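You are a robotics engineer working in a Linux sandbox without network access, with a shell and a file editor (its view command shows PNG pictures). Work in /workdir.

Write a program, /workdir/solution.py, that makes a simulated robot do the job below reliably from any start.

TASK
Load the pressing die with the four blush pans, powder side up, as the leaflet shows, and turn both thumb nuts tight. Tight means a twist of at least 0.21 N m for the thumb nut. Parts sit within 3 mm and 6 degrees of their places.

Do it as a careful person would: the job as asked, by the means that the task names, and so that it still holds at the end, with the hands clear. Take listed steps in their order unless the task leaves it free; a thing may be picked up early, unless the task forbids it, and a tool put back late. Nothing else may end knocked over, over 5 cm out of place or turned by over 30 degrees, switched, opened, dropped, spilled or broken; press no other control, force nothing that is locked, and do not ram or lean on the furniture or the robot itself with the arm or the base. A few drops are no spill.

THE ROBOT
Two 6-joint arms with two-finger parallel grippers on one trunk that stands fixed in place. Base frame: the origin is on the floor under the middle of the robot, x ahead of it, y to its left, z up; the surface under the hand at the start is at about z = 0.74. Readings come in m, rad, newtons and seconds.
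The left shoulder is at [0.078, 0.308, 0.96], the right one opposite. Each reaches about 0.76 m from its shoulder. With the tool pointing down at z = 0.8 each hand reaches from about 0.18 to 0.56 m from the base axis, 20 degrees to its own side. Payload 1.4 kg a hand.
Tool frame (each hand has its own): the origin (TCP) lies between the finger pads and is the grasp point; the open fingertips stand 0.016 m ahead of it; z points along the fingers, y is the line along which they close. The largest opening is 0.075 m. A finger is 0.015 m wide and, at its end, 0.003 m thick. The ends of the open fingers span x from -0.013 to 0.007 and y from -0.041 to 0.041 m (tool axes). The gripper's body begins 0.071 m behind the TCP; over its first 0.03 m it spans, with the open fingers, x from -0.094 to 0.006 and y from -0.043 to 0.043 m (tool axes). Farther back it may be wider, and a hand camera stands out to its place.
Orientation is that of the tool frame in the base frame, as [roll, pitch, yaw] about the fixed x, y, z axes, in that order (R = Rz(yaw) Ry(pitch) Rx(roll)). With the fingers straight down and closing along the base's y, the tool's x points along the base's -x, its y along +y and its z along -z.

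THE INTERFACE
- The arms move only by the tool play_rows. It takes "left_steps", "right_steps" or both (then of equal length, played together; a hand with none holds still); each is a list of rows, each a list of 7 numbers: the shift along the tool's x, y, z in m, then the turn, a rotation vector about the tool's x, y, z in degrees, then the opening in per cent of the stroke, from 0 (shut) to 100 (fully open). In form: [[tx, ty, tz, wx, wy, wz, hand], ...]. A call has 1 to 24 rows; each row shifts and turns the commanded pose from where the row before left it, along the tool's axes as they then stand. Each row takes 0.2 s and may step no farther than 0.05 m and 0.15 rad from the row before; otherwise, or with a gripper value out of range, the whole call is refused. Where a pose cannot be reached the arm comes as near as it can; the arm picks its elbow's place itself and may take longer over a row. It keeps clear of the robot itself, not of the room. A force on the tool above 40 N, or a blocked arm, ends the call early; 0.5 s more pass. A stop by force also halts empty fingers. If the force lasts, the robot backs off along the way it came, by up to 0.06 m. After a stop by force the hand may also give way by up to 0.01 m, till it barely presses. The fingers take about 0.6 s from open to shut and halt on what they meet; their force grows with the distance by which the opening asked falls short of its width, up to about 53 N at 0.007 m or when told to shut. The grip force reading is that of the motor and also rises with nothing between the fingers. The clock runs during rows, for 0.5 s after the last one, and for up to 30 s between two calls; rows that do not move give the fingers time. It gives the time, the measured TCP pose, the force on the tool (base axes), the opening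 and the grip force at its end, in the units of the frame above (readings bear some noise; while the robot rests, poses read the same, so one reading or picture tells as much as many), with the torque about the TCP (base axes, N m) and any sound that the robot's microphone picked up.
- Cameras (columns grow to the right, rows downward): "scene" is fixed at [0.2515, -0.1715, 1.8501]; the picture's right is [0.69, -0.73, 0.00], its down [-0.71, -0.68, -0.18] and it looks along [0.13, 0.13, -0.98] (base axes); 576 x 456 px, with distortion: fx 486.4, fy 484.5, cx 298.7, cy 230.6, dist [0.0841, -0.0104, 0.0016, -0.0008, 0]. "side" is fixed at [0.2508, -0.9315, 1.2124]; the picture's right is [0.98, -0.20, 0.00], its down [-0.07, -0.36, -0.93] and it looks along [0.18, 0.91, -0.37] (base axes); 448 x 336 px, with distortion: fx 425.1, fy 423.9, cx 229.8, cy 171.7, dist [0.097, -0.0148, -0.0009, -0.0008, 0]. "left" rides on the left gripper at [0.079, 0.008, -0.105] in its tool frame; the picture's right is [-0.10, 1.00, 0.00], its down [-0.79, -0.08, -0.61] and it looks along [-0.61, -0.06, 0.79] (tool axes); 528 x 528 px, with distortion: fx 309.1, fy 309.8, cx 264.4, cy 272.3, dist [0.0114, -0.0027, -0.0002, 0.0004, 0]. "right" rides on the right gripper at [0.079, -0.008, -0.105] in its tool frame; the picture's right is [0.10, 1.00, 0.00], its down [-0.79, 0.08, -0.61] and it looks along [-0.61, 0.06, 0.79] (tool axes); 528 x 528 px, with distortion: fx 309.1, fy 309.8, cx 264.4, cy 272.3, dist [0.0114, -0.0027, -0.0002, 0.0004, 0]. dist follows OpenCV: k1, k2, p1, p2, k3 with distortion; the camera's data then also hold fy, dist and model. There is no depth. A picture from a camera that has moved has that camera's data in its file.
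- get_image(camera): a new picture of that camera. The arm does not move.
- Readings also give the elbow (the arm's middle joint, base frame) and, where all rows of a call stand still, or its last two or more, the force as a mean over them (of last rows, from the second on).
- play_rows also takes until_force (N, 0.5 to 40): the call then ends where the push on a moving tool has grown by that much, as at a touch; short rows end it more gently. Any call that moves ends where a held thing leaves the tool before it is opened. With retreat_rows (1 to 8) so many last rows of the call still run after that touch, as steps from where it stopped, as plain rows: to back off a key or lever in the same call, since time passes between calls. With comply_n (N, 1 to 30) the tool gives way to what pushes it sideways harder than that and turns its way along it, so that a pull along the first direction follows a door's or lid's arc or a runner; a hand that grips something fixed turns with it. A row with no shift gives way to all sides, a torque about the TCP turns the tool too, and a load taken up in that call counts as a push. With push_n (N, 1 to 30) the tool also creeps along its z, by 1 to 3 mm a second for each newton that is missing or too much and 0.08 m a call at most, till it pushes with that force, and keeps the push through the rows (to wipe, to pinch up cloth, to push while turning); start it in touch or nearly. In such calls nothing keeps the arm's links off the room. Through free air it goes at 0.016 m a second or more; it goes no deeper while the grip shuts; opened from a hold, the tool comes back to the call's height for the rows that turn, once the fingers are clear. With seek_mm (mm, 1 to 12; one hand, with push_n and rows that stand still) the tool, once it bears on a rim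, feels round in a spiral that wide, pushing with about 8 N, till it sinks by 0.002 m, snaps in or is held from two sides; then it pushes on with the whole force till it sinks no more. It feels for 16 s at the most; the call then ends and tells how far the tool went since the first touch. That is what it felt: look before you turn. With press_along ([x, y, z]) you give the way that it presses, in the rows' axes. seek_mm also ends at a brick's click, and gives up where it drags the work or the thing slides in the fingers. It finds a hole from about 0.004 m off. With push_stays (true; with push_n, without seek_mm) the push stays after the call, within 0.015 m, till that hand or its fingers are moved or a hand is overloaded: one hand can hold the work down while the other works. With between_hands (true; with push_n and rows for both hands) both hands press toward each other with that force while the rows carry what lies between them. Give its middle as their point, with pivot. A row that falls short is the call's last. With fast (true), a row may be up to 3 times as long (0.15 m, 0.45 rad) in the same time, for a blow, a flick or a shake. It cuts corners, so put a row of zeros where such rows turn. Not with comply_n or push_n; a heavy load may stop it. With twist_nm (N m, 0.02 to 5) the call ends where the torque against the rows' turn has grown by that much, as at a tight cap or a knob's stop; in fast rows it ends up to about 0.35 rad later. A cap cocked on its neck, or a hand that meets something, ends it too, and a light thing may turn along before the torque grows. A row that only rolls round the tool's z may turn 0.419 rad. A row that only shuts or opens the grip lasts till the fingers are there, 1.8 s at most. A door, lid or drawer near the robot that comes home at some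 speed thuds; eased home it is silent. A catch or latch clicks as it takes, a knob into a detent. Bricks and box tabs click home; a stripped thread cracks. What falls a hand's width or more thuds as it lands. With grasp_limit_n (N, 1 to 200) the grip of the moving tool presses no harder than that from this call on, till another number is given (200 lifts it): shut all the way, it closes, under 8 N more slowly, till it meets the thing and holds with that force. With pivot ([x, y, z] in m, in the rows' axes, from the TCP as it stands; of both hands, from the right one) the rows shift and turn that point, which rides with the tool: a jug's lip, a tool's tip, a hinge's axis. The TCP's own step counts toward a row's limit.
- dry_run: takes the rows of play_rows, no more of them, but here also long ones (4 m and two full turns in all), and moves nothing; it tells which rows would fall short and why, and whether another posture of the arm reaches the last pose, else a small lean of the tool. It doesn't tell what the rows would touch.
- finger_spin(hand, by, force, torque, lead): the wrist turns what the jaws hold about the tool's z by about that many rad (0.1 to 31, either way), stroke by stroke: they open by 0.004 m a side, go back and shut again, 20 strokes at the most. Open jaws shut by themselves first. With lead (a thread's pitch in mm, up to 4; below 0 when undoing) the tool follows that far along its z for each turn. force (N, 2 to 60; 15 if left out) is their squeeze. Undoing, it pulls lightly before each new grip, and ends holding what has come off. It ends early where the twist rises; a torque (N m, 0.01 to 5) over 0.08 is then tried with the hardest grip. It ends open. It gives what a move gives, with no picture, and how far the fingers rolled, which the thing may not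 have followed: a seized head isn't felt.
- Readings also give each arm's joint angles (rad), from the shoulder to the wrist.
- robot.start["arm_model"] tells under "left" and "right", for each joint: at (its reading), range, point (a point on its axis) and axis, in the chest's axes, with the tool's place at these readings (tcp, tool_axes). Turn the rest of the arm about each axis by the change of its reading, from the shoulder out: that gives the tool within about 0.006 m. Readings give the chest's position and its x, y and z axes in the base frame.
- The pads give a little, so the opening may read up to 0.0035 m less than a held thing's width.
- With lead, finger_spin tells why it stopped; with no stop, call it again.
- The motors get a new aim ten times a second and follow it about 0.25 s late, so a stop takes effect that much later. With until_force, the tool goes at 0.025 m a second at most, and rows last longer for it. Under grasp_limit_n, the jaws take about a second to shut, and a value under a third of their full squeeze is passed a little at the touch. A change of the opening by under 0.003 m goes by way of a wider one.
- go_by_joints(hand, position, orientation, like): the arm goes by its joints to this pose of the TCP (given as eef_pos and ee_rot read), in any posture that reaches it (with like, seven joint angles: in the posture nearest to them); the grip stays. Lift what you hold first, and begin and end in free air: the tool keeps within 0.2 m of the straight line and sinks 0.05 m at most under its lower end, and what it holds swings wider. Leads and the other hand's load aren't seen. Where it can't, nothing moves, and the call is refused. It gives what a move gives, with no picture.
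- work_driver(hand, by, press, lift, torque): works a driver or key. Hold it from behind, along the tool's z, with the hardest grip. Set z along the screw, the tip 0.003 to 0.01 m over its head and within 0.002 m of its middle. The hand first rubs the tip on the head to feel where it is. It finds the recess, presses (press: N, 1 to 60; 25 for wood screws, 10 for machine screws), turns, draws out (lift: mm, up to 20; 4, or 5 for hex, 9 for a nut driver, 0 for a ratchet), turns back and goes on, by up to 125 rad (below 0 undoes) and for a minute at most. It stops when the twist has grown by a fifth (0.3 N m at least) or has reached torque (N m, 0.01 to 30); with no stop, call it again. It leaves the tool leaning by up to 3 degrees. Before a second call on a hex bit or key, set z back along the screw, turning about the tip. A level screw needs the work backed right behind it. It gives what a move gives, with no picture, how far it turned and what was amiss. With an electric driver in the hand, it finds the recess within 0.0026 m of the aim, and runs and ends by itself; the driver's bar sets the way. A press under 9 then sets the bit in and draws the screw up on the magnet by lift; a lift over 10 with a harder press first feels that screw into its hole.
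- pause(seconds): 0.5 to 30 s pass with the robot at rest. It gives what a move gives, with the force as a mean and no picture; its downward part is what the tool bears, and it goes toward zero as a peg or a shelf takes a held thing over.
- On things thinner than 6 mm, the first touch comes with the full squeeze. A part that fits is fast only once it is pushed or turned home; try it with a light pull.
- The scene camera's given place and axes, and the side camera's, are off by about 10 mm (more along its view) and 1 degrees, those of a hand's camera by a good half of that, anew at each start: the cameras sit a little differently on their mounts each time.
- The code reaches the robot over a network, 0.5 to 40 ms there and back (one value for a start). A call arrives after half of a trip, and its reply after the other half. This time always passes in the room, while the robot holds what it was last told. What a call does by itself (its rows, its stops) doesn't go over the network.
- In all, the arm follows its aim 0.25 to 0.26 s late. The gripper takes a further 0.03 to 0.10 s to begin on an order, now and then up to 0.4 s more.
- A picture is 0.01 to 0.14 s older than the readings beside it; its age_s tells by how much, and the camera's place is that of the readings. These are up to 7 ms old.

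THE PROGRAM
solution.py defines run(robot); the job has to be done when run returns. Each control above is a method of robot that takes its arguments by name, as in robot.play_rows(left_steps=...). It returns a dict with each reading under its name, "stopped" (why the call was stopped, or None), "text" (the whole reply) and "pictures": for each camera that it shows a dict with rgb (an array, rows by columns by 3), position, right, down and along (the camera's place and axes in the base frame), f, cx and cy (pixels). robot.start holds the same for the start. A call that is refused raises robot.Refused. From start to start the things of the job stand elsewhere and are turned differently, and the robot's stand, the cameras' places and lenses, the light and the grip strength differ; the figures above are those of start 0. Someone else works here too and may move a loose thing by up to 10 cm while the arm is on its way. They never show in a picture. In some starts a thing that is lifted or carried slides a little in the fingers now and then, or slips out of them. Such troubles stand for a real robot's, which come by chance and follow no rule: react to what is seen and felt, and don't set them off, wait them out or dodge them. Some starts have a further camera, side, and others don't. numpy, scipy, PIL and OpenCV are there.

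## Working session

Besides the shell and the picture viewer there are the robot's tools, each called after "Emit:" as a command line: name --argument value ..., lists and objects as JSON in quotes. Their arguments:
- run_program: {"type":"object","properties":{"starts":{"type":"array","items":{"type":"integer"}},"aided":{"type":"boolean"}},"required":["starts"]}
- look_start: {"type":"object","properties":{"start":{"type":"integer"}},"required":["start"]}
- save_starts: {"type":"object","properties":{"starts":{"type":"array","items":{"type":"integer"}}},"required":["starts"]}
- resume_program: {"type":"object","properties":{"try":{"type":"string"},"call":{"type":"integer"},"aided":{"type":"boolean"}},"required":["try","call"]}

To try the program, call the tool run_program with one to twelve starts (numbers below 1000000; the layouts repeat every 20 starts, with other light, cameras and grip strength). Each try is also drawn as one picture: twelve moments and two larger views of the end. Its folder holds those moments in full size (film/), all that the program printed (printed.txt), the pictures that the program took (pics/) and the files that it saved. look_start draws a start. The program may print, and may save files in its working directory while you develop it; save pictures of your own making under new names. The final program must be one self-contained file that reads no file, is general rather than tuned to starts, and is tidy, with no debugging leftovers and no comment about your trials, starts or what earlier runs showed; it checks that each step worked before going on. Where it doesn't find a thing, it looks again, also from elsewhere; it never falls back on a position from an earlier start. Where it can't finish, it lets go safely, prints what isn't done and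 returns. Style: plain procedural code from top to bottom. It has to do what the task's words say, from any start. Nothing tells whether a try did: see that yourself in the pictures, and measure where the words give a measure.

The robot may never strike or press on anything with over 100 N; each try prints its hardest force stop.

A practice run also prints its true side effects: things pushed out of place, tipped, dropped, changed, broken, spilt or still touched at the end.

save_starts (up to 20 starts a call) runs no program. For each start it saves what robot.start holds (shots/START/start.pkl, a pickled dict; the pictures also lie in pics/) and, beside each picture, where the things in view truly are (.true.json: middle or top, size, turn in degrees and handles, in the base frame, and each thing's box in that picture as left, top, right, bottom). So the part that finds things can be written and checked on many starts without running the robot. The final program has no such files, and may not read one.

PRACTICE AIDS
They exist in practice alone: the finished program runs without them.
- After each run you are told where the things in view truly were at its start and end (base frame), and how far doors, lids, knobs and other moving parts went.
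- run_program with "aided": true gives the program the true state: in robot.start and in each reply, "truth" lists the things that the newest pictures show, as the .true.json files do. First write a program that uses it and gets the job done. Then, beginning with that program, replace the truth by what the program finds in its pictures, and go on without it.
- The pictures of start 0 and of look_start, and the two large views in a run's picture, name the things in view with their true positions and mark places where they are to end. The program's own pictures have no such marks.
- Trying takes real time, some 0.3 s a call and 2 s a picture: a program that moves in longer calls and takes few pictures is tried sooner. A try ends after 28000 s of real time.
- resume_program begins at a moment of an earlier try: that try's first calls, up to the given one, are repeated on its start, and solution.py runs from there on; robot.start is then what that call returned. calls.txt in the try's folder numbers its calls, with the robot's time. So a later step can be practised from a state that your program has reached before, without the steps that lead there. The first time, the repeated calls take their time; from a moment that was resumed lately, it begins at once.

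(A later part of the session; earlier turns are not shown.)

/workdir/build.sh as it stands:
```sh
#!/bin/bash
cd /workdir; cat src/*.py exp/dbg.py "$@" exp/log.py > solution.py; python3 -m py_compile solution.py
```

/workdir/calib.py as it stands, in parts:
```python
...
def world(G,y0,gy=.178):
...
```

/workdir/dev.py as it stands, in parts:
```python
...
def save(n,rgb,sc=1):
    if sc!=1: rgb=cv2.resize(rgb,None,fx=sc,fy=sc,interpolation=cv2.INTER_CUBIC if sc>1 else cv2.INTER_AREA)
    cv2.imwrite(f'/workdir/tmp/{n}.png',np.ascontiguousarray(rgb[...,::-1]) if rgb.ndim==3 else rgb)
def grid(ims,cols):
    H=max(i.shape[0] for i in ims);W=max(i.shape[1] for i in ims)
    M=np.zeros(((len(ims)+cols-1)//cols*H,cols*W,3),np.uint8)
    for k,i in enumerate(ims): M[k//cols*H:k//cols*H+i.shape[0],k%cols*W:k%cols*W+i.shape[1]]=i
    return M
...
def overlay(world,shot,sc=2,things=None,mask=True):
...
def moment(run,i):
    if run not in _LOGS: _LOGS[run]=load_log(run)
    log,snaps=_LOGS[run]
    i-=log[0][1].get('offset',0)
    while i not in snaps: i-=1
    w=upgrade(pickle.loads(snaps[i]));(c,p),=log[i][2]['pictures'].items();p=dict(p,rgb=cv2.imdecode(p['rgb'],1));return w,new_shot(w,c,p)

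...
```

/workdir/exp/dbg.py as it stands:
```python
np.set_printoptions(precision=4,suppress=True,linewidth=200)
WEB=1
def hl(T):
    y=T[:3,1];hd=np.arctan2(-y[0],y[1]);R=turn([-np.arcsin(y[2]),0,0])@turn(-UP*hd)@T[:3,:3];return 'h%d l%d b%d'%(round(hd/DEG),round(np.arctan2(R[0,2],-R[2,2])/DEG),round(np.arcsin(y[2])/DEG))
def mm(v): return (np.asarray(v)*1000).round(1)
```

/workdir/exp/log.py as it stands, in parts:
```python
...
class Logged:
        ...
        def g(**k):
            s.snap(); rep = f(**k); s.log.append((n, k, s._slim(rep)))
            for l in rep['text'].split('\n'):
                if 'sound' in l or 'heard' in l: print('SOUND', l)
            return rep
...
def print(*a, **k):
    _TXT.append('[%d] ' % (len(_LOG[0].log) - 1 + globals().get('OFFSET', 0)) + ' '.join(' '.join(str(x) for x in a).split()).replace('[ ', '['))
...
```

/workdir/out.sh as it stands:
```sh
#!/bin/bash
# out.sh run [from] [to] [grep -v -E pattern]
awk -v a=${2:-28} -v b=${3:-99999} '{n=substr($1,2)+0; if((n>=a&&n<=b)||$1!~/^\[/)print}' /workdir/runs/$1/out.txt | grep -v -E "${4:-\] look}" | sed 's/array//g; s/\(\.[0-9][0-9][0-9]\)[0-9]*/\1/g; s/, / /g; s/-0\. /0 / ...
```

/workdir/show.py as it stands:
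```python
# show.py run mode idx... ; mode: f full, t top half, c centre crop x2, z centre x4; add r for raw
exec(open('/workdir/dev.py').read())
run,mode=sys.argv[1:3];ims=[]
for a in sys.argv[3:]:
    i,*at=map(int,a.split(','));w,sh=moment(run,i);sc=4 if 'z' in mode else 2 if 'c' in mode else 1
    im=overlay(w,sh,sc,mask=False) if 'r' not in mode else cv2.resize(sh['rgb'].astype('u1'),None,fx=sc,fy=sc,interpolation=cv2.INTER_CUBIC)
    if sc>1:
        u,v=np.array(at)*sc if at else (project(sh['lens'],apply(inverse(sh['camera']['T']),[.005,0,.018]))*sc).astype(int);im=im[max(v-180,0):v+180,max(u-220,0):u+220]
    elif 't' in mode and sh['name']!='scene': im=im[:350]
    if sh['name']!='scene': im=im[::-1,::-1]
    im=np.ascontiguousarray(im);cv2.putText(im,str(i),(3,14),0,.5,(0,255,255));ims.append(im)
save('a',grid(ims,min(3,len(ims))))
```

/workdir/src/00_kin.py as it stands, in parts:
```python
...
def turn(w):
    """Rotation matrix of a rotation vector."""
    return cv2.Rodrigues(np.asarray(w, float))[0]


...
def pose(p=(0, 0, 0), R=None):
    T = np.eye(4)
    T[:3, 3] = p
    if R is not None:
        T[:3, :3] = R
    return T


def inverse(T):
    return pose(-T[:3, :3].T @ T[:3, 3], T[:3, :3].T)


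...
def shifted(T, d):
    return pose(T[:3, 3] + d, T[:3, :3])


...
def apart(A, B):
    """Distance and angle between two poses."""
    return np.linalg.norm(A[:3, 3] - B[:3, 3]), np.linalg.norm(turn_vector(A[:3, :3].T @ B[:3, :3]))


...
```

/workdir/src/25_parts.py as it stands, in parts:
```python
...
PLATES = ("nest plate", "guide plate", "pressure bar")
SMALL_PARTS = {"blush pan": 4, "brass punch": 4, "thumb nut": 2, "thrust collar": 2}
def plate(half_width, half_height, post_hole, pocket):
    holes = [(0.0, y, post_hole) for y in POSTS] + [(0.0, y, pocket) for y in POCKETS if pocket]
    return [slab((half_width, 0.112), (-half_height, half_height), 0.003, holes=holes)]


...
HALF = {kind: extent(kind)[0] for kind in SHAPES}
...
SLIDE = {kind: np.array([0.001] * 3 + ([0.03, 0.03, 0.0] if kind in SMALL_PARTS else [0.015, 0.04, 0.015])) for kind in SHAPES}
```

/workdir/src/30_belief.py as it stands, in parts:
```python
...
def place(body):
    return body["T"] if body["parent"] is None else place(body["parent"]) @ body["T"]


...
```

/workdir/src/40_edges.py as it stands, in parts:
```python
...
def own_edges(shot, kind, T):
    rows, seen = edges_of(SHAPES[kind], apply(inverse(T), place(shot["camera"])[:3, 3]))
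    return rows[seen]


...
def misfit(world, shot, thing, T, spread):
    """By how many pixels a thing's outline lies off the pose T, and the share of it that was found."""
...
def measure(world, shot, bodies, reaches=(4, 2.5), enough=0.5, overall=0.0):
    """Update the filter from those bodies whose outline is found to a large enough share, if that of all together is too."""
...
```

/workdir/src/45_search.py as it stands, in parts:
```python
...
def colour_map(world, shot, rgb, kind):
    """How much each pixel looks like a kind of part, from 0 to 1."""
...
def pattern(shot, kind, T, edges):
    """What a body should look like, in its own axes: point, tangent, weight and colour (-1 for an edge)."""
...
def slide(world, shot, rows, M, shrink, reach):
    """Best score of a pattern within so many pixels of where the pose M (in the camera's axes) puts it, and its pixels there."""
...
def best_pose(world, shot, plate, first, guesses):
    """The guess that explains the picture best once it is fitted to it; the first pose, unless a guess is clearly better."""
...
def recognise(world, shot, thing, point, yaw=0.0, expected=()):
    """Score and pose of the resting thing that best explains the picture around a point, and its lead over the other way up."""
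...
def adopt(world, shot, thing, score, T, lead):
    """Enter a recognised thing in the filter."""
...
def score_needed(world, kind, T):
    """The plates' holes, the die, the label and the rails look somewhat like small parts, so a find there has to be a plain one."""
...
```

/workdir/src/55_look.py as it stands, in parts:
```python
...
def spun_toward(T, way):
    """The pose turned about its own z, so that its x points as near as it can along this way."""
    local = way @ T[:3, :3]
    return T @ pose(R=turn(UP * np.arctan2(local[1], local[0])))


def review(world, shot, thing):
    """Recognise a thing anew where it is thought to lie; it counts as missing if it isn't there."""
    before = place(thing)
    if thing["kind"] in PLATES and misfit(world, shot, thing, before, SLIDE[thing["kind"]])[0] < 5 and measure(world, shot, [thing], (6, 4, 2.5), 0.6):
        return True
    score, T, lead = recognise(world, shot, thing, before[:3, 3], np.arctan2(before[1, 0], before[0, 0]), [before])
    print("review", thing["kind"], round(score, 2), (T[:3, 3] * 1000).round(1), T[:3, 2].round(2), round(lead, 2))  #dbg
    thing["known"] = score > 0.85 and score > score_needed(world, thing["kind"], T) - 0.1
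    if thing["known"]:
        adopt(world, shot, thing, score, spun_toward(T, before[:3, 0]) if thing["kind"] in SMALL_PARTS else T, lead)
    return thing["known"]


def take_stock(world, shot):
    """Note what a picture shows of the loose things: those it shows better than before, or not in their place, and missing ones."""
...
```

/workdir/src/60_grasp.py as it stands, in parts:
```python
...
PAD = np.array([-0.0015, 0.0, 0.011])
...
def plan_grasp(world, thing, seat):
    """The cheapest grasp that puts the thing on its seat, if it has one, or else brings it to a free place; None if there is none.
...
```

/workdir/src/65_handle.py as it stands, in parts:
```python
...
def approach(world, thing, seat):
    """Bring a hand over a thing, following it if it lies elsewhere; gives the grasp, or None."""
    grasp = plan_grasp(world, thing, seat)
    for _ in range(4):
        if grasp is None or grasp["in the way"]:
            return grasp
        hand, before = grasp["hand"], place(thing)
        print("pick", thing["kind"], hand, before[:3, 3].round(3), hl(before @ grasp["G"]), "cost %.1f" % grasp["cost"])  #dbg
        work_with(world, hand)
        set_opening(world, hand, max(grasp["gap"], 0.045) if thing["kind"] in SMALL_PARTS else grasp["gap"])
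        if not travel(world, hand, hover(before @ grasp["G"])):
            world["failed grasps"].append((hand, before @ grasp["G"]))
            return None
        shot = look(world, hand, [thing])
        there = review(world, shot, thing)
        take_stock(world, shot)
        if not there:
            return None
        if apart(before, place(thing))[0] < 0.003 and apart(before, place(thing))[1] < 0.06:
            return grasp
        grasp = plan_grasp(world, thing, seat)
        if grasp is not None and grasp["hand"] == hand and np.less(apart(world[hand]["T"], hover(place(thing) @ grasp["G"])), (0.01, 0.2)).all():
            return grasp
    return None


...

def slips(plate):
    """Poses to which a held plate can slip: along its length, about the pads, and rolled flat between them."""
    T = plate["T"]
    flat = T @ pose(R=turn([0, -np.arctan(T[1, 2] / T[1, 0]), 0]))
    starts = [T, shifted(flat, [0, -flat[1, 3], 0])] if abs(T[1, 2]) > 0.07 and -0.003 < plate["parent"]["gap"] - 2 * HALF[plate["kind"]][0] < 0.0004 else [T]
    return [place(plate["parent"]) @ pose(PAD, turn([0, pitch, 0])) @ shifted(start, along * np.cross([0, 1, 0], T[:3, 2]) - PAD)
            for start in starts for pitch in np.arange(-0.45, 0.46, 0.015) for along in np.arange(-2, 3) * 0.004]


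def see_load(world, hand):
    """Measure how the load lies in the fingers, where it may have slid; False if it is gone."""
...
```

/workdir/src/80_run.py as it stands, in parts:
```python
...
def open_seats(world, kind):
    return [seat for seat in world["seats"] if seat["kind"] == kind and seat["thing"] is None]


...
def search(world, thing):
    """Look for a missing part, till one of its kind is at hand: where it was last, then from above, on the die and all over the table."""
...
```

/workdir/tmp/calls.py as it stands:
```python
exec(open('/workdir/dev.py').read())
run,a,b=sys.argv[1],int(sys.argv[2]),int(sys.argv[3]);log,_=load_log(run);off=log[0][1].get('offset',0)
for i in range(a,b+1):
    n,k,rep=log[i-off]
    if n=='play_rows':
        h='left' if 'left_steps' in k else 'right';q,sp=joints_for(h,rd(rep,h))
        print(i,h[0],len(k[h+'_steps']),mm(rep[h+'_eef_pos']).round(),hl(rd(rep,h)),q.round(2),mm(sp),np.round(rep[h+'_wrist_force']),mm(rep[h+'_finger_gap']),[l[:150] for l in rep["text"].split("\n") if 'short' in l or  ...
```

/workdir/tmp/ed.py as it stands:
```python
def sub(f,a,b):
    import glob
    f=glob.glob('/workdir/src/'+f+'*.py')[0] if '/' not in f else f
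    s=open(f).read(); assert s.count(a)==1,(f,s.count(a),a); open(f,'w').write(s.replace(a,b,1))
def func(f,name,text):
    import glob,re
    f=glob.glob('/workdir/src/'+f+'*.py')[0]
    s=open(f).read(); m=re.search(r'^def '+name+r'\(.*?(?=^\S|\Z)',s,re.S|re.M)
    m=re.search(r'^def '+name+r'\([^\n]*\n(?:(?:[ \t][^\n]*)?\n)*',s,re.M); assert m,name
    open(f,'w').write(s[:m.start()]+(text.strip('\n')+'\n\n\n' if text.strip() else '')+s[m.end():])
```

```bash
cd /workdir && ./out.sh 030_start60 445 530 'look|found' | head -24; python3 tmp/calls.py 030_start60 348 358 | cut -c1-200; python3 show.py 030_start60 t 348 355 357
```

```text
[445] low 0 0 [0 .3 .4] lag [0 .3 1.4] [0 -1 2]
[449] seated? thrust collar .6 .86 .68
[449] pick thumb nut right [.464 -.176 .761] h17 l42 b0 cost 2.4
[451] review thumb nut .77 [462.1 -176.8 761.2] [0 0 1] .25
[451] search thumb nut [.464 -.176 .752 ]
[453] pick thumb nut right [.464 -.177 .761] h17 l42 b0 cost 2.4
[455] review thumb nut .82 [462.4 -176.8 761 ] [0 0 1] .25
[455] search thumb nut [.463 -.176 .752 ]
[457] pick thumb nut right [.464 -.177 .761] h17 l42 b0 cost 2.4
[459] review thumb nut .75 [462.2 -176.7 761.1] [0 0 1] .25
[459] search thumb nut [.463 -.176 .752 ]
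[461] pick thumb nut right [.464 -.176 .761] h17 l42 b0 cost 2.4
[463] review thumb nut .79 [462.1 -176.8 761.1] [0 0 1] .25
[463] search thumb nut [.463 -.176 .752 ]
[465] pick thumb nut right [.464 -.177 .761] h17 l42 b0 cost 2.4
[467] review thumb nut .79 [462.4 -176.7 761 ] [0 0 1] .25
[467] search thumb nut [.463 -.176 .752 ]
[469] pick thumb nut right [.464 -.176 .761] h17 l42 b0 cost 2.4
[471] review thumb nut .78 [462.3 -176.6 761.1] [0 0 1] .25
[471] search thumb nut [.464 -.176 .752 ]
[473] pick thumb nut right [.464 -.176 .761] h17 l42 b0 cost 2.4
[475] review thumb nut .79 [462.6 -176.6 760.9] [0 0 1] .25
[475] search thumb nut [.464 -.176 .752 ]
[477] pick thumb nut right [.464 -.176 .761] h17 l42 b0 cost 2.4
348 r 12 [660. -70. 766.] h81 l39 b-19 [ 0.3   1.3   0.74  0.49  1.1  -1.08] 15.9 [-0. -1. -0.] 45.4 []
349 r 2 [660. -68. 768.] h81 l40 b-19 [ 0.3   1.29  0.75  0.48  1.09 -1.08] 16.4 [ 4.  0. -0.] 45.2 []
350 r 3 [659. -68. 765.] h81 l39 b-19 [ 0.31  1.31  0.72  0.51  1.1  -1.08] 14.8 [-1. -0.  1.] 45.4 []
351 r 3 [659. -69. 765.] h81 l40 b-19 [ 0.3   1.3   0.74  0.49  1.1  -1.07] 15.8 [1. 0. 1.] 45.2 []
352 r 4 [659. -68. 765.] h81 l39 b-20 [ 0.31  1.3   0.75  0.48  1.1  -1.08] 16.4 [ 1. -0.  2.] 32.0 []
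353 r 4 [654. -70. 768.] h81 l39 b-18 [ 0.31  1.29  0.73  0.53  1.1  -1.08] 15.6 [ 1.  1. -3.] 32.0 []
354 r 7 [632. -83. 795.] h81 l38 b-17 [ 0.3   1.11  0.99  0.48  1.1  -1.08] 35.6 [ 2.  0. -2.] 32.0 []
356 r 13 [556. -64. 860.] h93 l18 b-23 [ 0.48  0.78  1.29  0.59  1.45 -1.17] 69.0 [ 2. -1. -1.] 31.9 []
358 r 7 [554. -64. 847.] h94 l18 b-23 [ 0.48  0.79  1.32  0.55  1.43 -1.2 ] 72.8 [ 2.  0. -1.] 31.5 []
```

View /workdir/tmp/a.png

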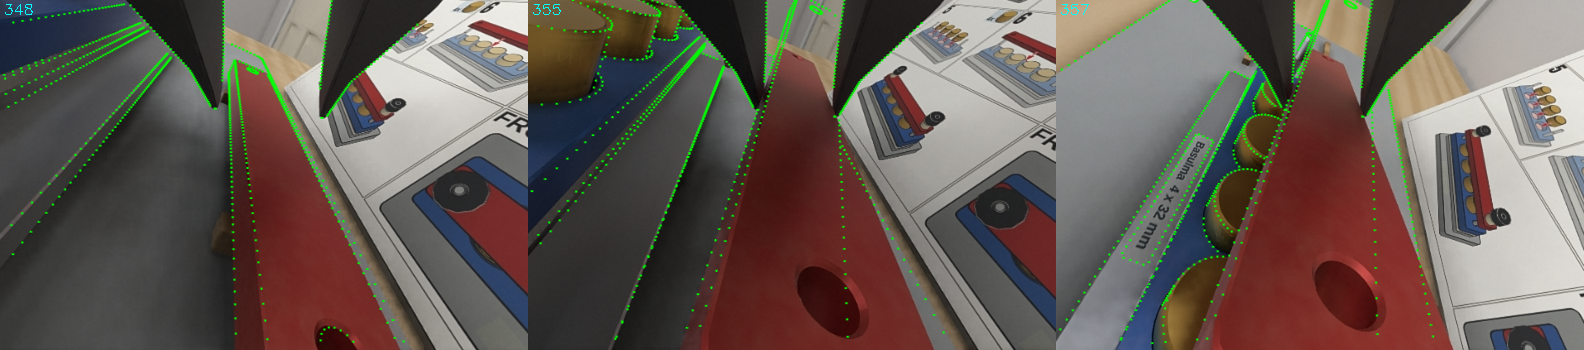

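```bash
cd /workdir && cat > tmp/t.py <<'E'
exec(open('dev.py').read())
w,sh=moment('030_start60',451);w0,_=moment('030_start60',449)
n=[t for t in w['things'] if t['kind']=='thumb nut' and not t['known']][0]
s,T,l=recognise(w,sh,n,place(n)[:3,3],0,[place(n)])
rows=pattern(sh,'thumb nut',T,own_edges(sh,'thumb nut',T));M=inverse(place(sh['camera']))@T
print(s,[round(slide(w,sh,rows[m],M,1,0)[0],2) for m in (rows[:,7]<0,(rows[:,7]>=0)&(rows[:,6]>0),rows[:,6]<0)],misfit(w,sh,n,T,SLIDE['thumb nut']),w['grey'])
n['T']=T;n['known']=True
a=overlay(w,sh,1,mask=False)[::-1,::-1][150:];b=np.repeat((colour_map(w,sh,sh['rgb'],'thumb nut')*255).astype('u1')[...,None],3,2)[::-1,::-1][150:]
save('a',np.hstack([a,b]))
E
python3 tmp/t.py; grep -h "review" runs/02[6-8]*/out.txt | python3 -c "
import sys,re,collections,numpy as np
d=collections.defaultdict(list)
for l in sys.stdin:
    m=re.search(r'review (\w+ \w+) ([-\d.]+)',l);d[m[1]].append(float(m[2]))
for k,v in d.items(): print(k,len(v),sorted(v)[:22])
"
```

```text
0.772897995517859 [0.43, 0.5, -0.31] (np.float64(0.0435942482940123), np.float64(0.8274194149261572)) {'scene': array([157.0718, 148.8203, 147.2998], dtype=float32), 'right': array([128.3579, 130.2578, 130.9858], dtype=float32), 'left': array([146.3438, 145.104 , 146.0845], dtype=float32)}
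brass punch 134 [0.27, 1.12, 1.21, 1.36, 1.38, 1.38, 1.38, 1.38, 1.41, 1.41, 1.44, 1.44, 1.45, 1.47, 1.47, 1.47, 1.48, 1.48, 1.49, 1.49, 1.49, 1.49]
thumb nut 66 [-0.02, 0.01, 1.08, 1.21, 1.27, 1.27, 1.29, 1.32, 1.35, 1.35, 1.37, 1.37, 1.39, 1.4, 1.41, 1.42, 1.43, 1.43, 1.43, 1.44, 1.44, 1.44]
guide plate 14 [0.55, 0.7, 0.86, 1.02, 1.03, 1.05, 1.05, 1.06, 1.06, 1.09, 1.12, 1.15, 1.2, 1.25]
blush pan 125 [1.3, 1.34, 1.34, 1.36, 1.36, 1.38, 1.38, 1.39, 1.39, 1.4, 1.4, 1.4, 1.4, 1.4, 1.41, 1.41, 1.41, 1.42, 1.42, 1.42, 1.42, 1.43]
thrust collar 73 [-0.15, 0.87, 0.93, 0.95, 0.99, 1.03, 1.03, 1.05, 1.06, 1.08, 1.09, 1.1, 1.1, 1.17, 1.18, 1.19, 1.19, 1.2, 1.2, 1.2, 1.21, 1.22]
pressure bar 43 [0.46, 0.54, 0.59, 0.6, 0.61, 0.63, 0.65, 0.65, 0.66, 0.67, 0.7, 0.72, 0.74, 0.78, 0.81, 0.81, 0.81, 0.82, 0.83, 0.84, 0.85, 0.85]
```

View /workdir/tmp/a.png

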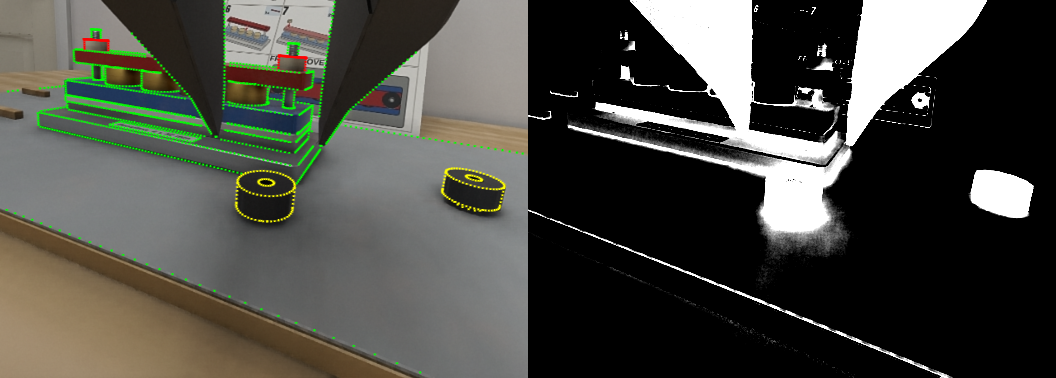

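```bash
cd /workdir && cat > tmp/e.py <<'E'
exec(open('tmp/ed.py').read())
func('55','review','''
def review(world, shot, thing):
    """Recognise a thing anew where it is thought to lie; it counts as missing if it isn't there."""
    kind, before = thing["kind"], place(thing)
    if kind in PLATES and misfit(world, shot, thing, before, SLIDE[kind])[0] < 5 and measure(world, shot, [thing], (6, 4, 2.5), 0.6):
        return True
    score, T, lead = recognise(world, shot, thing, before[:3, 3], np.arctan2(before[1, 0], before[0, 0]), [before])
    print("review", thing["kind"], round(score, 2), (T[:3, 3] * 1000).round(1), T[:3, 2].round(2), round(lead, 2))  #dbg
    stayed = thing["sharpness"] > 700 and apart(before, T)[0] < (0.02 if kind in PLATES else 0.005) and before[:3, 2] @ T[:3, 2] > 0.9
    thing["known"] = score > score_needed(world, kind, T) - (0.45 if stayed else 0.1)
    if thing["known"]:
        adopt(world, shot, thing, max(score, stayed * thing["score"]), spun_toward(T, before[:3, 0]) if kind in SMALL_PARTS else T, lead)
    return thing["known"]
''')
sub('65','''        if not there:
            return None
''','''        if not there:
            world["failed grasps"].append((hand, before @ grasp["G"]))
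            return None
''')
func('65','slips','''
def slips(plate):
    """Poses to which a held plate can slip: along the pads, pitched about them, askew, and rolled flat between them."""
    T, arm = plate["T"], plate["parent"]
    flat = T @ pose(R=turn([0, -np.arctan(T[1, 2] / T[1, 0]), 0]))
    starts = [T, shifted(flat, [0, -flat[1, 3], 0])] if abs(T[1, 2]) > 0.07 and -0.003 < arm["gap"] - 2 * HALF[plate["kind"]][0] < 0.0004 else [T]
    turns = [(turn([0, pitch, 0]), along) for pitch in np.arange(-30, 31) * 0.015 for along in np.arange(-2, 3) * 0.004]
    turns += [(turn([0, pitch, 0]) @ turn(yaw * T[:3, 2]), 0.0) for pitch in np.arange(-5, 6) * 0.02 for yaw in np.arange(-15, 16) * 0.016]
    return [arm["T"] @ pose(PAD, R) @ shifted(start, along * np.cross([0, 1, 0], T[:3, 2]) - PAD) for start in starts for R, along in turns]
''')
E
python3 tmp/e.py; cat > tmp/t.py <<'E'
exec(open('dev.py').read())
w0,_=moment('030_start60',347);g=plan_grasp(w0,w0['pressure bar'],open_seats(w0,'pressure bar')[0]);print(g['skew'])
ims=[];T=inverse(g['held'])
for i in (355,357,359):
    w,sh=moment('030_start60',i);L=w['right']['load'];L['T']=T
    T=L['T']=inverse(w['right']['T'])@best_pose(w,sh,L,place(L),slips(L));print(misfit(w,sh,L,place(L),SLIDE[L['kind']]))
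    ims.append(overlay(w,sh,1,things=[L],mask=False)[:350][::-1,::-1])
save('a',grid(ims,3))
E
python3 tmp/t.py
```

```text
-12
realign 112 > 3 [ 0.  -2.4 -0.1  0.1 15.3 86.1]
(np.float64(0.009630529666302068), np.float64(0.8892907764588743))
realign 131 > 23 [ -0.1   0.1   0.   -1.8   7.1 -15.9]
(np.float64(0.005491114921623074), np.float64(0.8772246360096618))
realign 93 > 7 [ -0.2   0.3   0.5  12.   43.9 -38. ]
(np.float64(0.02089693679200419), np.float64(0.8683022282892948))
```

View /workdir/tmp/a.png

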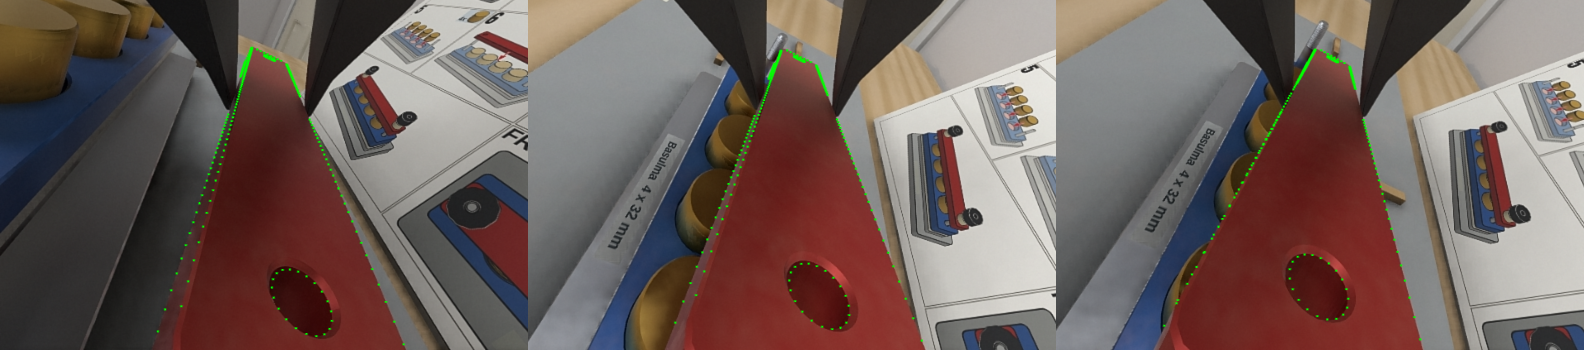

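```bash
cd /workdir && ./build.sh
```

```text
(no output)
```

Emit:
run_program --starts '[109,112,115,116,119,104]'

```text
start 109: the program ran to its end; ended at 1247 s after 723 calls; force stops 0; side effects: none; picture: runs/031_start109/film.png
truly, at the start (base frame, m): nest plate middle [0.55, 0.352, 0.763], turned 0.0 degrees; guide plate middle [0.55, 0.268, 0.767], turned 0.0 degrees; pressure bar middle [0.65, 0.09, 0.766], turned -90.0 degrees; blush pan middle [0.393, -0.008, 0.751], turned 156.0 degrees; brass punch middle [0.606, -0.24, 0.753], turned -50.0 degrees; blush pan middle [0.261, -0.179, 0.745], turned -128.0 degrees; brass punch middle [0.463, -0.033, 0.765], turned 32.0 degrees; blush pan middle [0.537, -0.068, 0.757], turned 139.0 degrees; brass punch middle [0.713, -0.191, 0.757], turned 78.0 degrees; blush pan middle [0.623, -0.064, 0.757], turned 177.0 degrees; brass punch middle [0.387, -0.135, 0.758], turned 162.0 degrees; thrust collar middle [0.343, 0.046, 0.745], turned 96.0 degrees; thrust collar middle [0.474, -0.204, 0.757], turned 129.0 degrees; thumb nut middle [0.349, 0.099, 0.748], turned -73.0 degrees; thumb nut middle [0.354, 0.16, 0.748], turned 77.0 degrees; die base middle [0.545, 0.09, 0.797], turned -90.0 degrees
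truly, at the end (base frame, m): nest plate middle [0.545, 0.09, 0.777], turned -90.0 degrees; guide plate middle [0.545, 0.09, 0.787], turned -90.0 degrees; pressure bar middle [0.545, 0.091, 0.816], turned -90.0 degrees; blush pan middle [0.545, 0.153, 0.779], turned 104.0 degrees; brass punch middle [0.546, 0.027, 0.797], turned -60.0 degrees; blush pan middle [0.545, 0.027, 0.779], turned -118.0 degrees; brass punch middle [0.545, 0.153, 0.797], turned 22.0 degrees; blush pan middle [0.545, 0.069, 0.779], turned 149.0 degrees; brass punch middle [0.545, 0.07, 0.797], turned 104.0 degrees; blush pan middle [0.546, 0.111, 0.779], turned -163.0 degrees; brass punch middle [0.545, 0.111, 0.797], turned 119.0 degrees; thrust collar middle [0.544, 0.188, 0.826], turned 126.0 degrees; thrust collar middle [0.545, -0.007, 0.827], turned 136.0 degrees; thumb nut middle [0.545, 0.188, 0.84], turned 168.0 degrees; thumb nut middle [0.545, -0.008, 0.84], turned -151.0 degrees; pink face cloth middle [0.256, -0.615, 0.761], its own corners [[0.233, -0.526, 0.743], [0.288, -0.619, 0.743], [0.258, -0.723, 0.743], [0.162, -0.572, 0.743]], 33% lying open
[723] The die is loaded; the nuts held 0.41 and 0.38 N m. cpu 108

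start 112: the program ran to its end; ended at 1367 s after 764 calls; force stops 0; side effects: none; picture: runs/031_start112/film.png
truly, at the start (base frame, m): nest plate middle [0.55, 0.302, 0.763], turned 0.0 degrees; guide plate middle [0.55, 0.218, 0.767], turned 0.0 degrees; pressure bar middle [0.65, 0.04, 0.766], turned -90.0 degrees; blush pan middle [0.463, -0.081, 0.757], turned -129.0 degrees; brass punch middle [0.387, -0.042, 0.756], turned -99.0 degrees; blush pan middle [0.516, -0.192, 0.757], turned 4.0 degrees; brass punch middle [0.367, -0.173, 0.753], turned 64.0 degrees; blush pan middle [0.459, -0.181, 0.757], turned 126.0 degrees; brass punch middle [0.59, -0.193, 0.765], turned -57.0 degrees; blush pan middle [0.687, -0.225, 0.757], turned 6.0 degrees; brass punch middle [0.621, -0.305, 0.756], turned -180.0 degrees; thrust collar middle [0.325, 0.05, 0.745], turned 113.0 degrees; thrust collar middle [0.374, -0.263, 0.745], turned 151.0 degrees; thumb nut middle [0.677, -0.171, 0.76], turned 41.0 degrees; thumb nut middle [0.412, 0.083, 0.76], turned 154.0 degrees; die base middle [0.545, 0.04, 0.797], turned -90.0 degrees
truly, at the end (base frame, m): nest plate middle [0.544, 0.04, 0.777], turned -90.0 degrees; guide plate middle [0.544, 0.04, 0.787], turned -90.0 degrees; pressure bar middle [0.545, 0.04, 0.816], turned -90.0 degrees; blush pan middle [0.544, -0.023, 0.779], turned -76.0 degrees; brass punch middle [0.545, 0.103, 0.797], turned -43.0 degrees; blush pan middle [0.545, 0.061, 0.779], turned 24.0 degrees; brass punch middle [0.545, 0.061, 0.797], turned 63.0 degrees; blush pan middle [0.545, 0.103, 0.779], turned 139.0 degrees; brass punch middle [0.544, 0.019, 0.797], turned -16.0 degrees; blush pan middle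 [0.544, 0.019, 0.779], turned 70.0 degrees; brass punch middle [0.544, -0.023, 0.797], turned 71.0 degrees; thrust collar middle [0.546, 0.139, 0.827], turned 143.0 degrees; thrust collar middle [0.545, -0.058, 0.827], turned 171.0 degrees; thumb nut middle [0.544, -0.058, 0.84], turned 162.0 degrees; thumb nut middle [0.545, 0.138, 0.84], turned -150.0 degrees; pink face cloth middle [0.256, -0.665, 0.761], its own corners [[0.233, -0.576, 0.743], [0.288, -0.669, 0.743], [0.258, -0.773, 0.743], [0.162, -0.622, 0.743]], 33% lying open
[764] The die is loaded; the nuts held 0.57 and 0.54 N m. cpu 124

start 115: the program ran to its end; ended at 1355 s after 768 calls; force stops 0; side effects: none; picture: runs/031_start115/film.png
truly, at the start (base frame, m): nest plate middle [0.55, 0.402, 0.763], turned 0.0 degrees; guide plate middle [0.55, 0.318, 0.767], turned 0.0 degrees; pressure bar middle [0.65, 0.14, 0.766], turned -90.0 degrees; blush pan middle [0.545, -0.146, 0.757], turned 39.0 degrees; brass punch middle [0.633, -0.161, 0.765], turned -100.0 degrees; blush pan middle [0.314, -0.048, 0.745], turned 0.0 degrees; brass punch middle [0.37, -0.107, 0.753], turned 32.0 degrees; blush pan middle [0.645, -0.077, 0.757], turned -24.0 degrees; brass punch middle [0.487, -0.192, 0.753], turned -154.0 degrees; blush pan middle [0.565, -0.013, 0.757], turned 67.0 degrees; brass punch middle [0.455, -0.13, 0.765], turned -163.0 degrees; thrust collar middle [0.353, 0.11, 0.745], turned 88.0 degrees; thrust collar middle [0.684, -0.028, 0.757], turned 99.0 degrees; thumb nut middle [0.394, 0.294, 0.751], turned -35.0 degrees; thumb nut middle [0.373, -0.04, 0.748], turned -12.0 degrees; pink face cloth middle [0.256, -0.565, 0.761], its own corners [[0.233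, -0.476, 0.743], [0.288, -0.569, 0.743], [0.258, -0.673, 0.743], [0.162, -0.522, 0.743]], 33% lying open
truly, at the end (base frame, m): nest plate middle [0.545, 0.14, 0.777], turned -90.0 degrees; guide plate middle [0.545, 0.14, 0.787], turned -90.0 degrees; pressure bar middle [0.545, 0.14, 0.816], turned -90.0 degrees; blush pan middle [0.545, 0.076, 0.779], turned -4.0 degrees; brass punch middle [0.545, 0.118, 0.797], turned -71.0 degrees; blush pan middle [0.545, 0.161, 0.779], turned 19.0 degrees; brass punch middle [0.546, 0.202, 0.797], turned 110.0 degrees; blush pan middle [0.545, 0.119, 0.779], turned 6.0 degrees; brass punch middle [0.545, 0.077, 0.797], turned -175.0 degrees; blush pan middle [0.545, 0.203, 0.779], turned 97.0 degrees; brass punch middle [0.546, 0.161, 0.797], turned -174.0 degrees; thrust collar middle [0.546, 0.239, 0.827], turned 94.0 degrees; thrust collar middle [0.545, 0.043, 0.827], turned 135.0 degrees; thumb nut middle [0.545, 0.238, 0.84], turned 0.0 degrees; thumb nut middle [0.545, 0.042, 0.84], turned 82.0 degrees; pink face cloth middle [0.256, -0.565, 0.761], its own corners [[0.233, -0.476, 0.743], [0.288, -0.569, 0.743], [0.258, -0.673, 0.743], [0.162, -0.522, 0.743]], 33% lying open
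[768] The die is loaded; the nuts held 0.37 and 0.42 N m. cpu 119

start 116: the program ran to its end; ended at 1190 s after 674 calls; force stops 0; side effects: none; picture: runs/031_start116/film.png
truly, at the start (base frame, m): nest plate middle [0.55, 0.352, 0.763], turned 0.0 degrees; guide plate middle [0.55, 0.268, 0.767], turned 0.0 degrees; pressure bar middle [0.65, 0.09, 0.766], turned -90.0 degrees; blush pan middle [0.418, -0.122, 0.757], turned -179.0 degrees; brass punch middle [0.445, 0.128, 0.765], turned 14.0 degrees; blush pan middle [0.466, 0.056, 0.757], turned 3.0 degrees; brass punch middle [0.35, -0.103, 0.753], turned -57.0 degrees; blush pan middle [0.534, -0.166, 0.757], turned -164.0 degrees; brass punch middle [0.52, -0.073, 0.765], turned -12.0 degrees; blush pan middle [0.401, -0.221, 0.754], turned -71.0 degrees; brass punch middle [0.646, -0.124, 0.765], turned 44.0 degrees; thrust collar middle [0.41, 0.299, 0.757], turned -88.0 degrees; thrust collar middle [0.314, 0.017, 0.745], turned 163.0 degrees; thumb nut middle [0.362, 0.124, 0.748], turned -41.0 degrees; thumb nut middle [0.521, -0.25, 0.748], turned -174.0 degrees; pink face cloth middle [0.256, -0.615, 0.761], its own corners [[0.233, -0.526, 0.743], [0.288, -0.619, 0.743], [0.258, -0.723, 0.743], [0.162, -0.572, 0.743]], 33% lying open
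truly, at the end (base frame, m): nest plate middle [0.546, 0.091, 0.777], turned -90.0 degrees; guide plate middle [0.545, 0.091, 0.787], turned -90.0 degrees; pressure bar middle [0.545, 0.09, 0.816], turned -90.0 degrees; blush pan middle [0.546, 0.112, 0.779], turned -166.0 degrees; brass punch middle [0.545, 0.154, 0.797], turned -16.0 degrees; blush pan middle [0.546, 0.154, 0.779], turned -27.0 degrees; brass punch middle [0.545, 0.07, 0.797], turned -57.0 degrees; blush pan middle [0.546, 0.069, 0.779], turned -143.0 degrees; brass punch middle [0.545, 0.112, 0.797], turned -32.0 degrees; blush pan middle [0.546, 0.028, 0.779], turned 0.0 degrees; brass punch middle [0.545, 0.028, 0.797], turned 24.0 degrees; thrust collar middle [0.545, -0.009, 0.827], turned -118.0 degrees; thrust collar middle [0.545, 0.189, 0.827], turned -177.0 degrees; thumb nut middle [0.545, 0.188, 0.84], turned 47.0 degrees; thumb nut middle [0.545, -0.008, 0.84], turned 17.0 degrees; pink face cloth middle [0.256, -0.615, 0.761], its own corners [[0.233, -0.526, 0.743], [0.288, -0.619, 0.743], [0.258, -0.723, 0.743], [0.162, -0.572, 0.743]], 33% lying open
[674] The die is loaded; the nuts held 0.46 and 0.40 N m. cpu 104

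start 119: the program ran to its end; ended at 1593 s after 862 calls; force stops 0; side effects: none; picture: runs/031_start119/film.png
truly, at the start (base frame, m): nest plate middle [0.55, 0.302, 0.763], turned 0.0 degrees; guide plate middle [0.55, 0.218, 0.767], turned 0.0 degrees; pressure bar middle [0.65, 0.04, 0.766], turned -90.0 degrees; blush pan middle [0.463, -0.242, 0.757], turned -98.0 degrees; brass punch middle [0.537, -0.288, 0.758], turned -145.0 degrees; blush pan middle [0.308, -0.093, 0.745], turned -156.0 degrees; brass punch middle [0.649, -0.257, 0.765], turned 1.0 degrees; blush pan middle [0.416, 0.015, 0.757], turned 81.0 degrees; brass punch middle [0.577, -0.146, 0.765], turned 76.0 degrees; blush pan middle [0.323, 0.11, 0.745], turned 53.0 degrees; brass punch middle [0.519, -0.211, 0.765], turned -43.0 degrees; thrust collar middle [0.39, 0.191, 0.749], turned -89.0 degrees; thrust collar middle [0.407, -0.219, 0.757], turned -29.0 degrees; thumb nut middle [0.352, -0.23, 0.748], turned 162.0 degrees; thumb nut middle [0.455, 0.067, 0.76], turned -46.0 degrees; black sock tray middle [0.485, -0.425, 0.757], turned -90.0 degrees
truly, at the end (base frame, m): nest plate middle [0.544, 0.041, 0.777], turned 89.0 degrees; guide plate middle [0.544, 0.041, 0.787], turned -91.0 degrees; pressure bar middle [0.545, 0.04, 0.816], turned -91.0 degrees; blush pan middle [0.543, -0.021, 0.779], turned -65.0 degrees; brass punch middle [0.544, -0.022, 0.797], turned -62.0 degrees; blush pan middle [0.544, 0.019, 0.779], turned -146.0 degrees; brass punch middle [0.544, 0.02, 0.797], turned 41.0 degrees; blush pan middle [0.544, 0.061, 0.779], turned 80.0 degrees; brass punch middle [0.545, 0.104, 0.797], turned 96.0 degrees; blush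 pan middle [0.545, 0.103, 0.779], turned -173.0 degrees; brass punch middle [0.545, 0.061, 0.797], turned -15.0 degrees; thrust collar middle [0.543, -0.058, 0.827], turned -47.0 degrees; thrust collar middle [0.546, 0.138, 0.827], turned 6.0 degrees; thumb nut middle [0.544, -0.058, 0.84], turned -140.0 degrees; thumb nut middle [0.545, 0.138, 0.84], turned 20.0 degrees; pink face cloth middle [0.256, -0.665, 0.761], its own corners [[0.233, -0.576, 0.743], [0.288, -0.669, 0.743], [0.258, -0.773, 0.743], [0.162, -0.622, 0.743]], 33% lying open
[862] The die is loaded; the nuts held 0.45 and 0.54 N m. cpu 179

start 104: the program ran to its end; ended at 1386 s after 739 calls; force stops 0; side effects: none; picture: runs/031_start104/film.png
truly, at the start (base frame, m): nest plate middle [0.55, 0.202, 0.763], turned 0.0 degrees; guide plate middle [0.55, 0.118, 0.767], turned 0.0 degrees; pressure bar middle [0.65, -0.06, 0.766], turned -90.0 degrees; blush pan middle [0.438, -0.064, 0.757], turned -33.0 degrees; brass punch middle [0.409, -0.317, 0.765], turned 105.0 degrees; blush pan middle [0.496, -0.39, 0.745], turned 17.0 degrees; brass punch middle [0.621, -0.246, 0.765], turned 130.0 degrees; blush pan middle [0.664, -0.336, 0.757], turned -101.0 degrees; brass punch middle [0.576, -0.39, 0.753], turned 30.0 degrees; blush pan middle [0.339, -0.175, 0.745], turned -112.0 degrees; brass punch middle [0.675, -0.4, 0.753], turned 103.0 degrees; thrust collar middle [0.288, 0.078, 0.745], turned -150.0 degrees; thrust collar middle [0.534, -0.306, 0.757], turned -16.0 degrees; thumb nut middle [0.387, -0.246, 0.748], turned 36.0 degrees; thumb nut middle [0.35, -0.05, 0.748], turned -177.0 degrees; die base middle [0.545, -0.06, 0.797], turned -90.0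 degrees
truly, at the end (base frame, m): nest plate middle [0.545, -0.06, 0.777], turned 90.0 degrees; guide plate middle [0.545, -0.059, 0.787], turned -90.0 degrees; pressure bar middle [0.546, -0.06, 0.816], turned -90.0 degrees; blush pan middle [0.546, 0.003, 0.779], turned 0.0 degrees; brass punch middle [0.546, -0.039, 0.797], turned 165.0 degrees; blush pan middle [0.546, -0.123, 0.779], turned -144.0 degrees; brass punch middle [0.545, 0.003, 0.797], turned 160.0 degrees; blush pan middle [0.545, -0.081, 0.779], turned -68.0 degrees; brass punch middle [0.546, -0.08, 0.797], turned 100.0 degrees; blush pan middle [0.546, -0.039, 0.779], turned -108.0 degrees; brass punch middle [0.545, -0.122, 0.797], turned 52.0 degrees; thrust collar middle [0.546, 0.038, 0.827], turned 169.0 degrees; thrust collar middle [0.545, -0.157, 0.827], turned -1.0 degrees; thumb nut middle [0.545, -0.158, 0.84], turned 170.0 degrees; thumb nut middle [0.545, 0.038, 0.84], turned -146.0 degrees; pink face cloth middle [0.256, -0.765, 0.761], its own corners [[0.233, -0.676, 0.743], [0.288, -0.769, 0.743], [0.258, -0.873, 0.743], [0.162, -0.722, 0.743]], 33% lying open
[739] The die is loaded; the nuts held 0.54 and 0.38 N m. cpu 159
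```

```bash
cd /workdir; cat ev.py | head -30 | cut -c1-220
```

```text
# ev.py RUN [from] [to] [extra keep regex]: notable events only, capped
import sys,re
run=sys.argv[1];a=int(sys.argv[2]) if len(sys.argv)>2 else 28;b=int(sys.argv[3]) if len(sys.argv)>3 else 10**6;keep=sys.argv[4] if len(sys.argv)>4 else None
out=[];last=None
for l in open(f'/workdir/runs/{run}/out.txt'):
    m=re.match(r'\[(\d+)\] (.*)',l)
    if not m: out.append(l.strip()[:150]);continue
    n,t=int(m[1]),m[2];w=t.split()
    if not a<=n<=b: continue
    if not(keep and re.match(keep,t)):
        if w[0] in('look','line','nut','t','straddle') or t.endswith('False') and w[0]=='unplaced': continue
        if w[0]=='load' and float(w[2])<5 and float(w[4])>.5: continue
        if w[0]=='low' and w[2]!='4': continue
        if w[0]=='review' and float(w[3])>.95: continue
        if w[0]=='gripped' and -4<float(w[2])-float(w[4])<2: continue
        if w[0]=='seated?' and float(w[3])<1.6 and float(w[4])>.55: out.append('ok');continue
        if w[0]=='pick' and float(w[-1])<3: out.append('%d %s'%(n,w[1][:2]+w[2][:2]));continue
    t=re.sub(r'blush |brass |thrust |thumb |pressure | plate| lag.*|stopped in row |\(|\)|array|,| hand: the','',t);t=re.sub(r'(\.\d{3})\d+',r'\1',t);t=re.sub(r'\b0\.','.',t).replace('left','L').replace('right','R').repl
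    key=re.sub(r'[\d.-]','',t)
    if key==last and w[0]=='stopped': continue
    last=key;out.append('%d %s'%(n,t))
s='; '.join(out);print(run,s if len(s)<2600 else s[:1700]+' ..... '+s[-900:])
```

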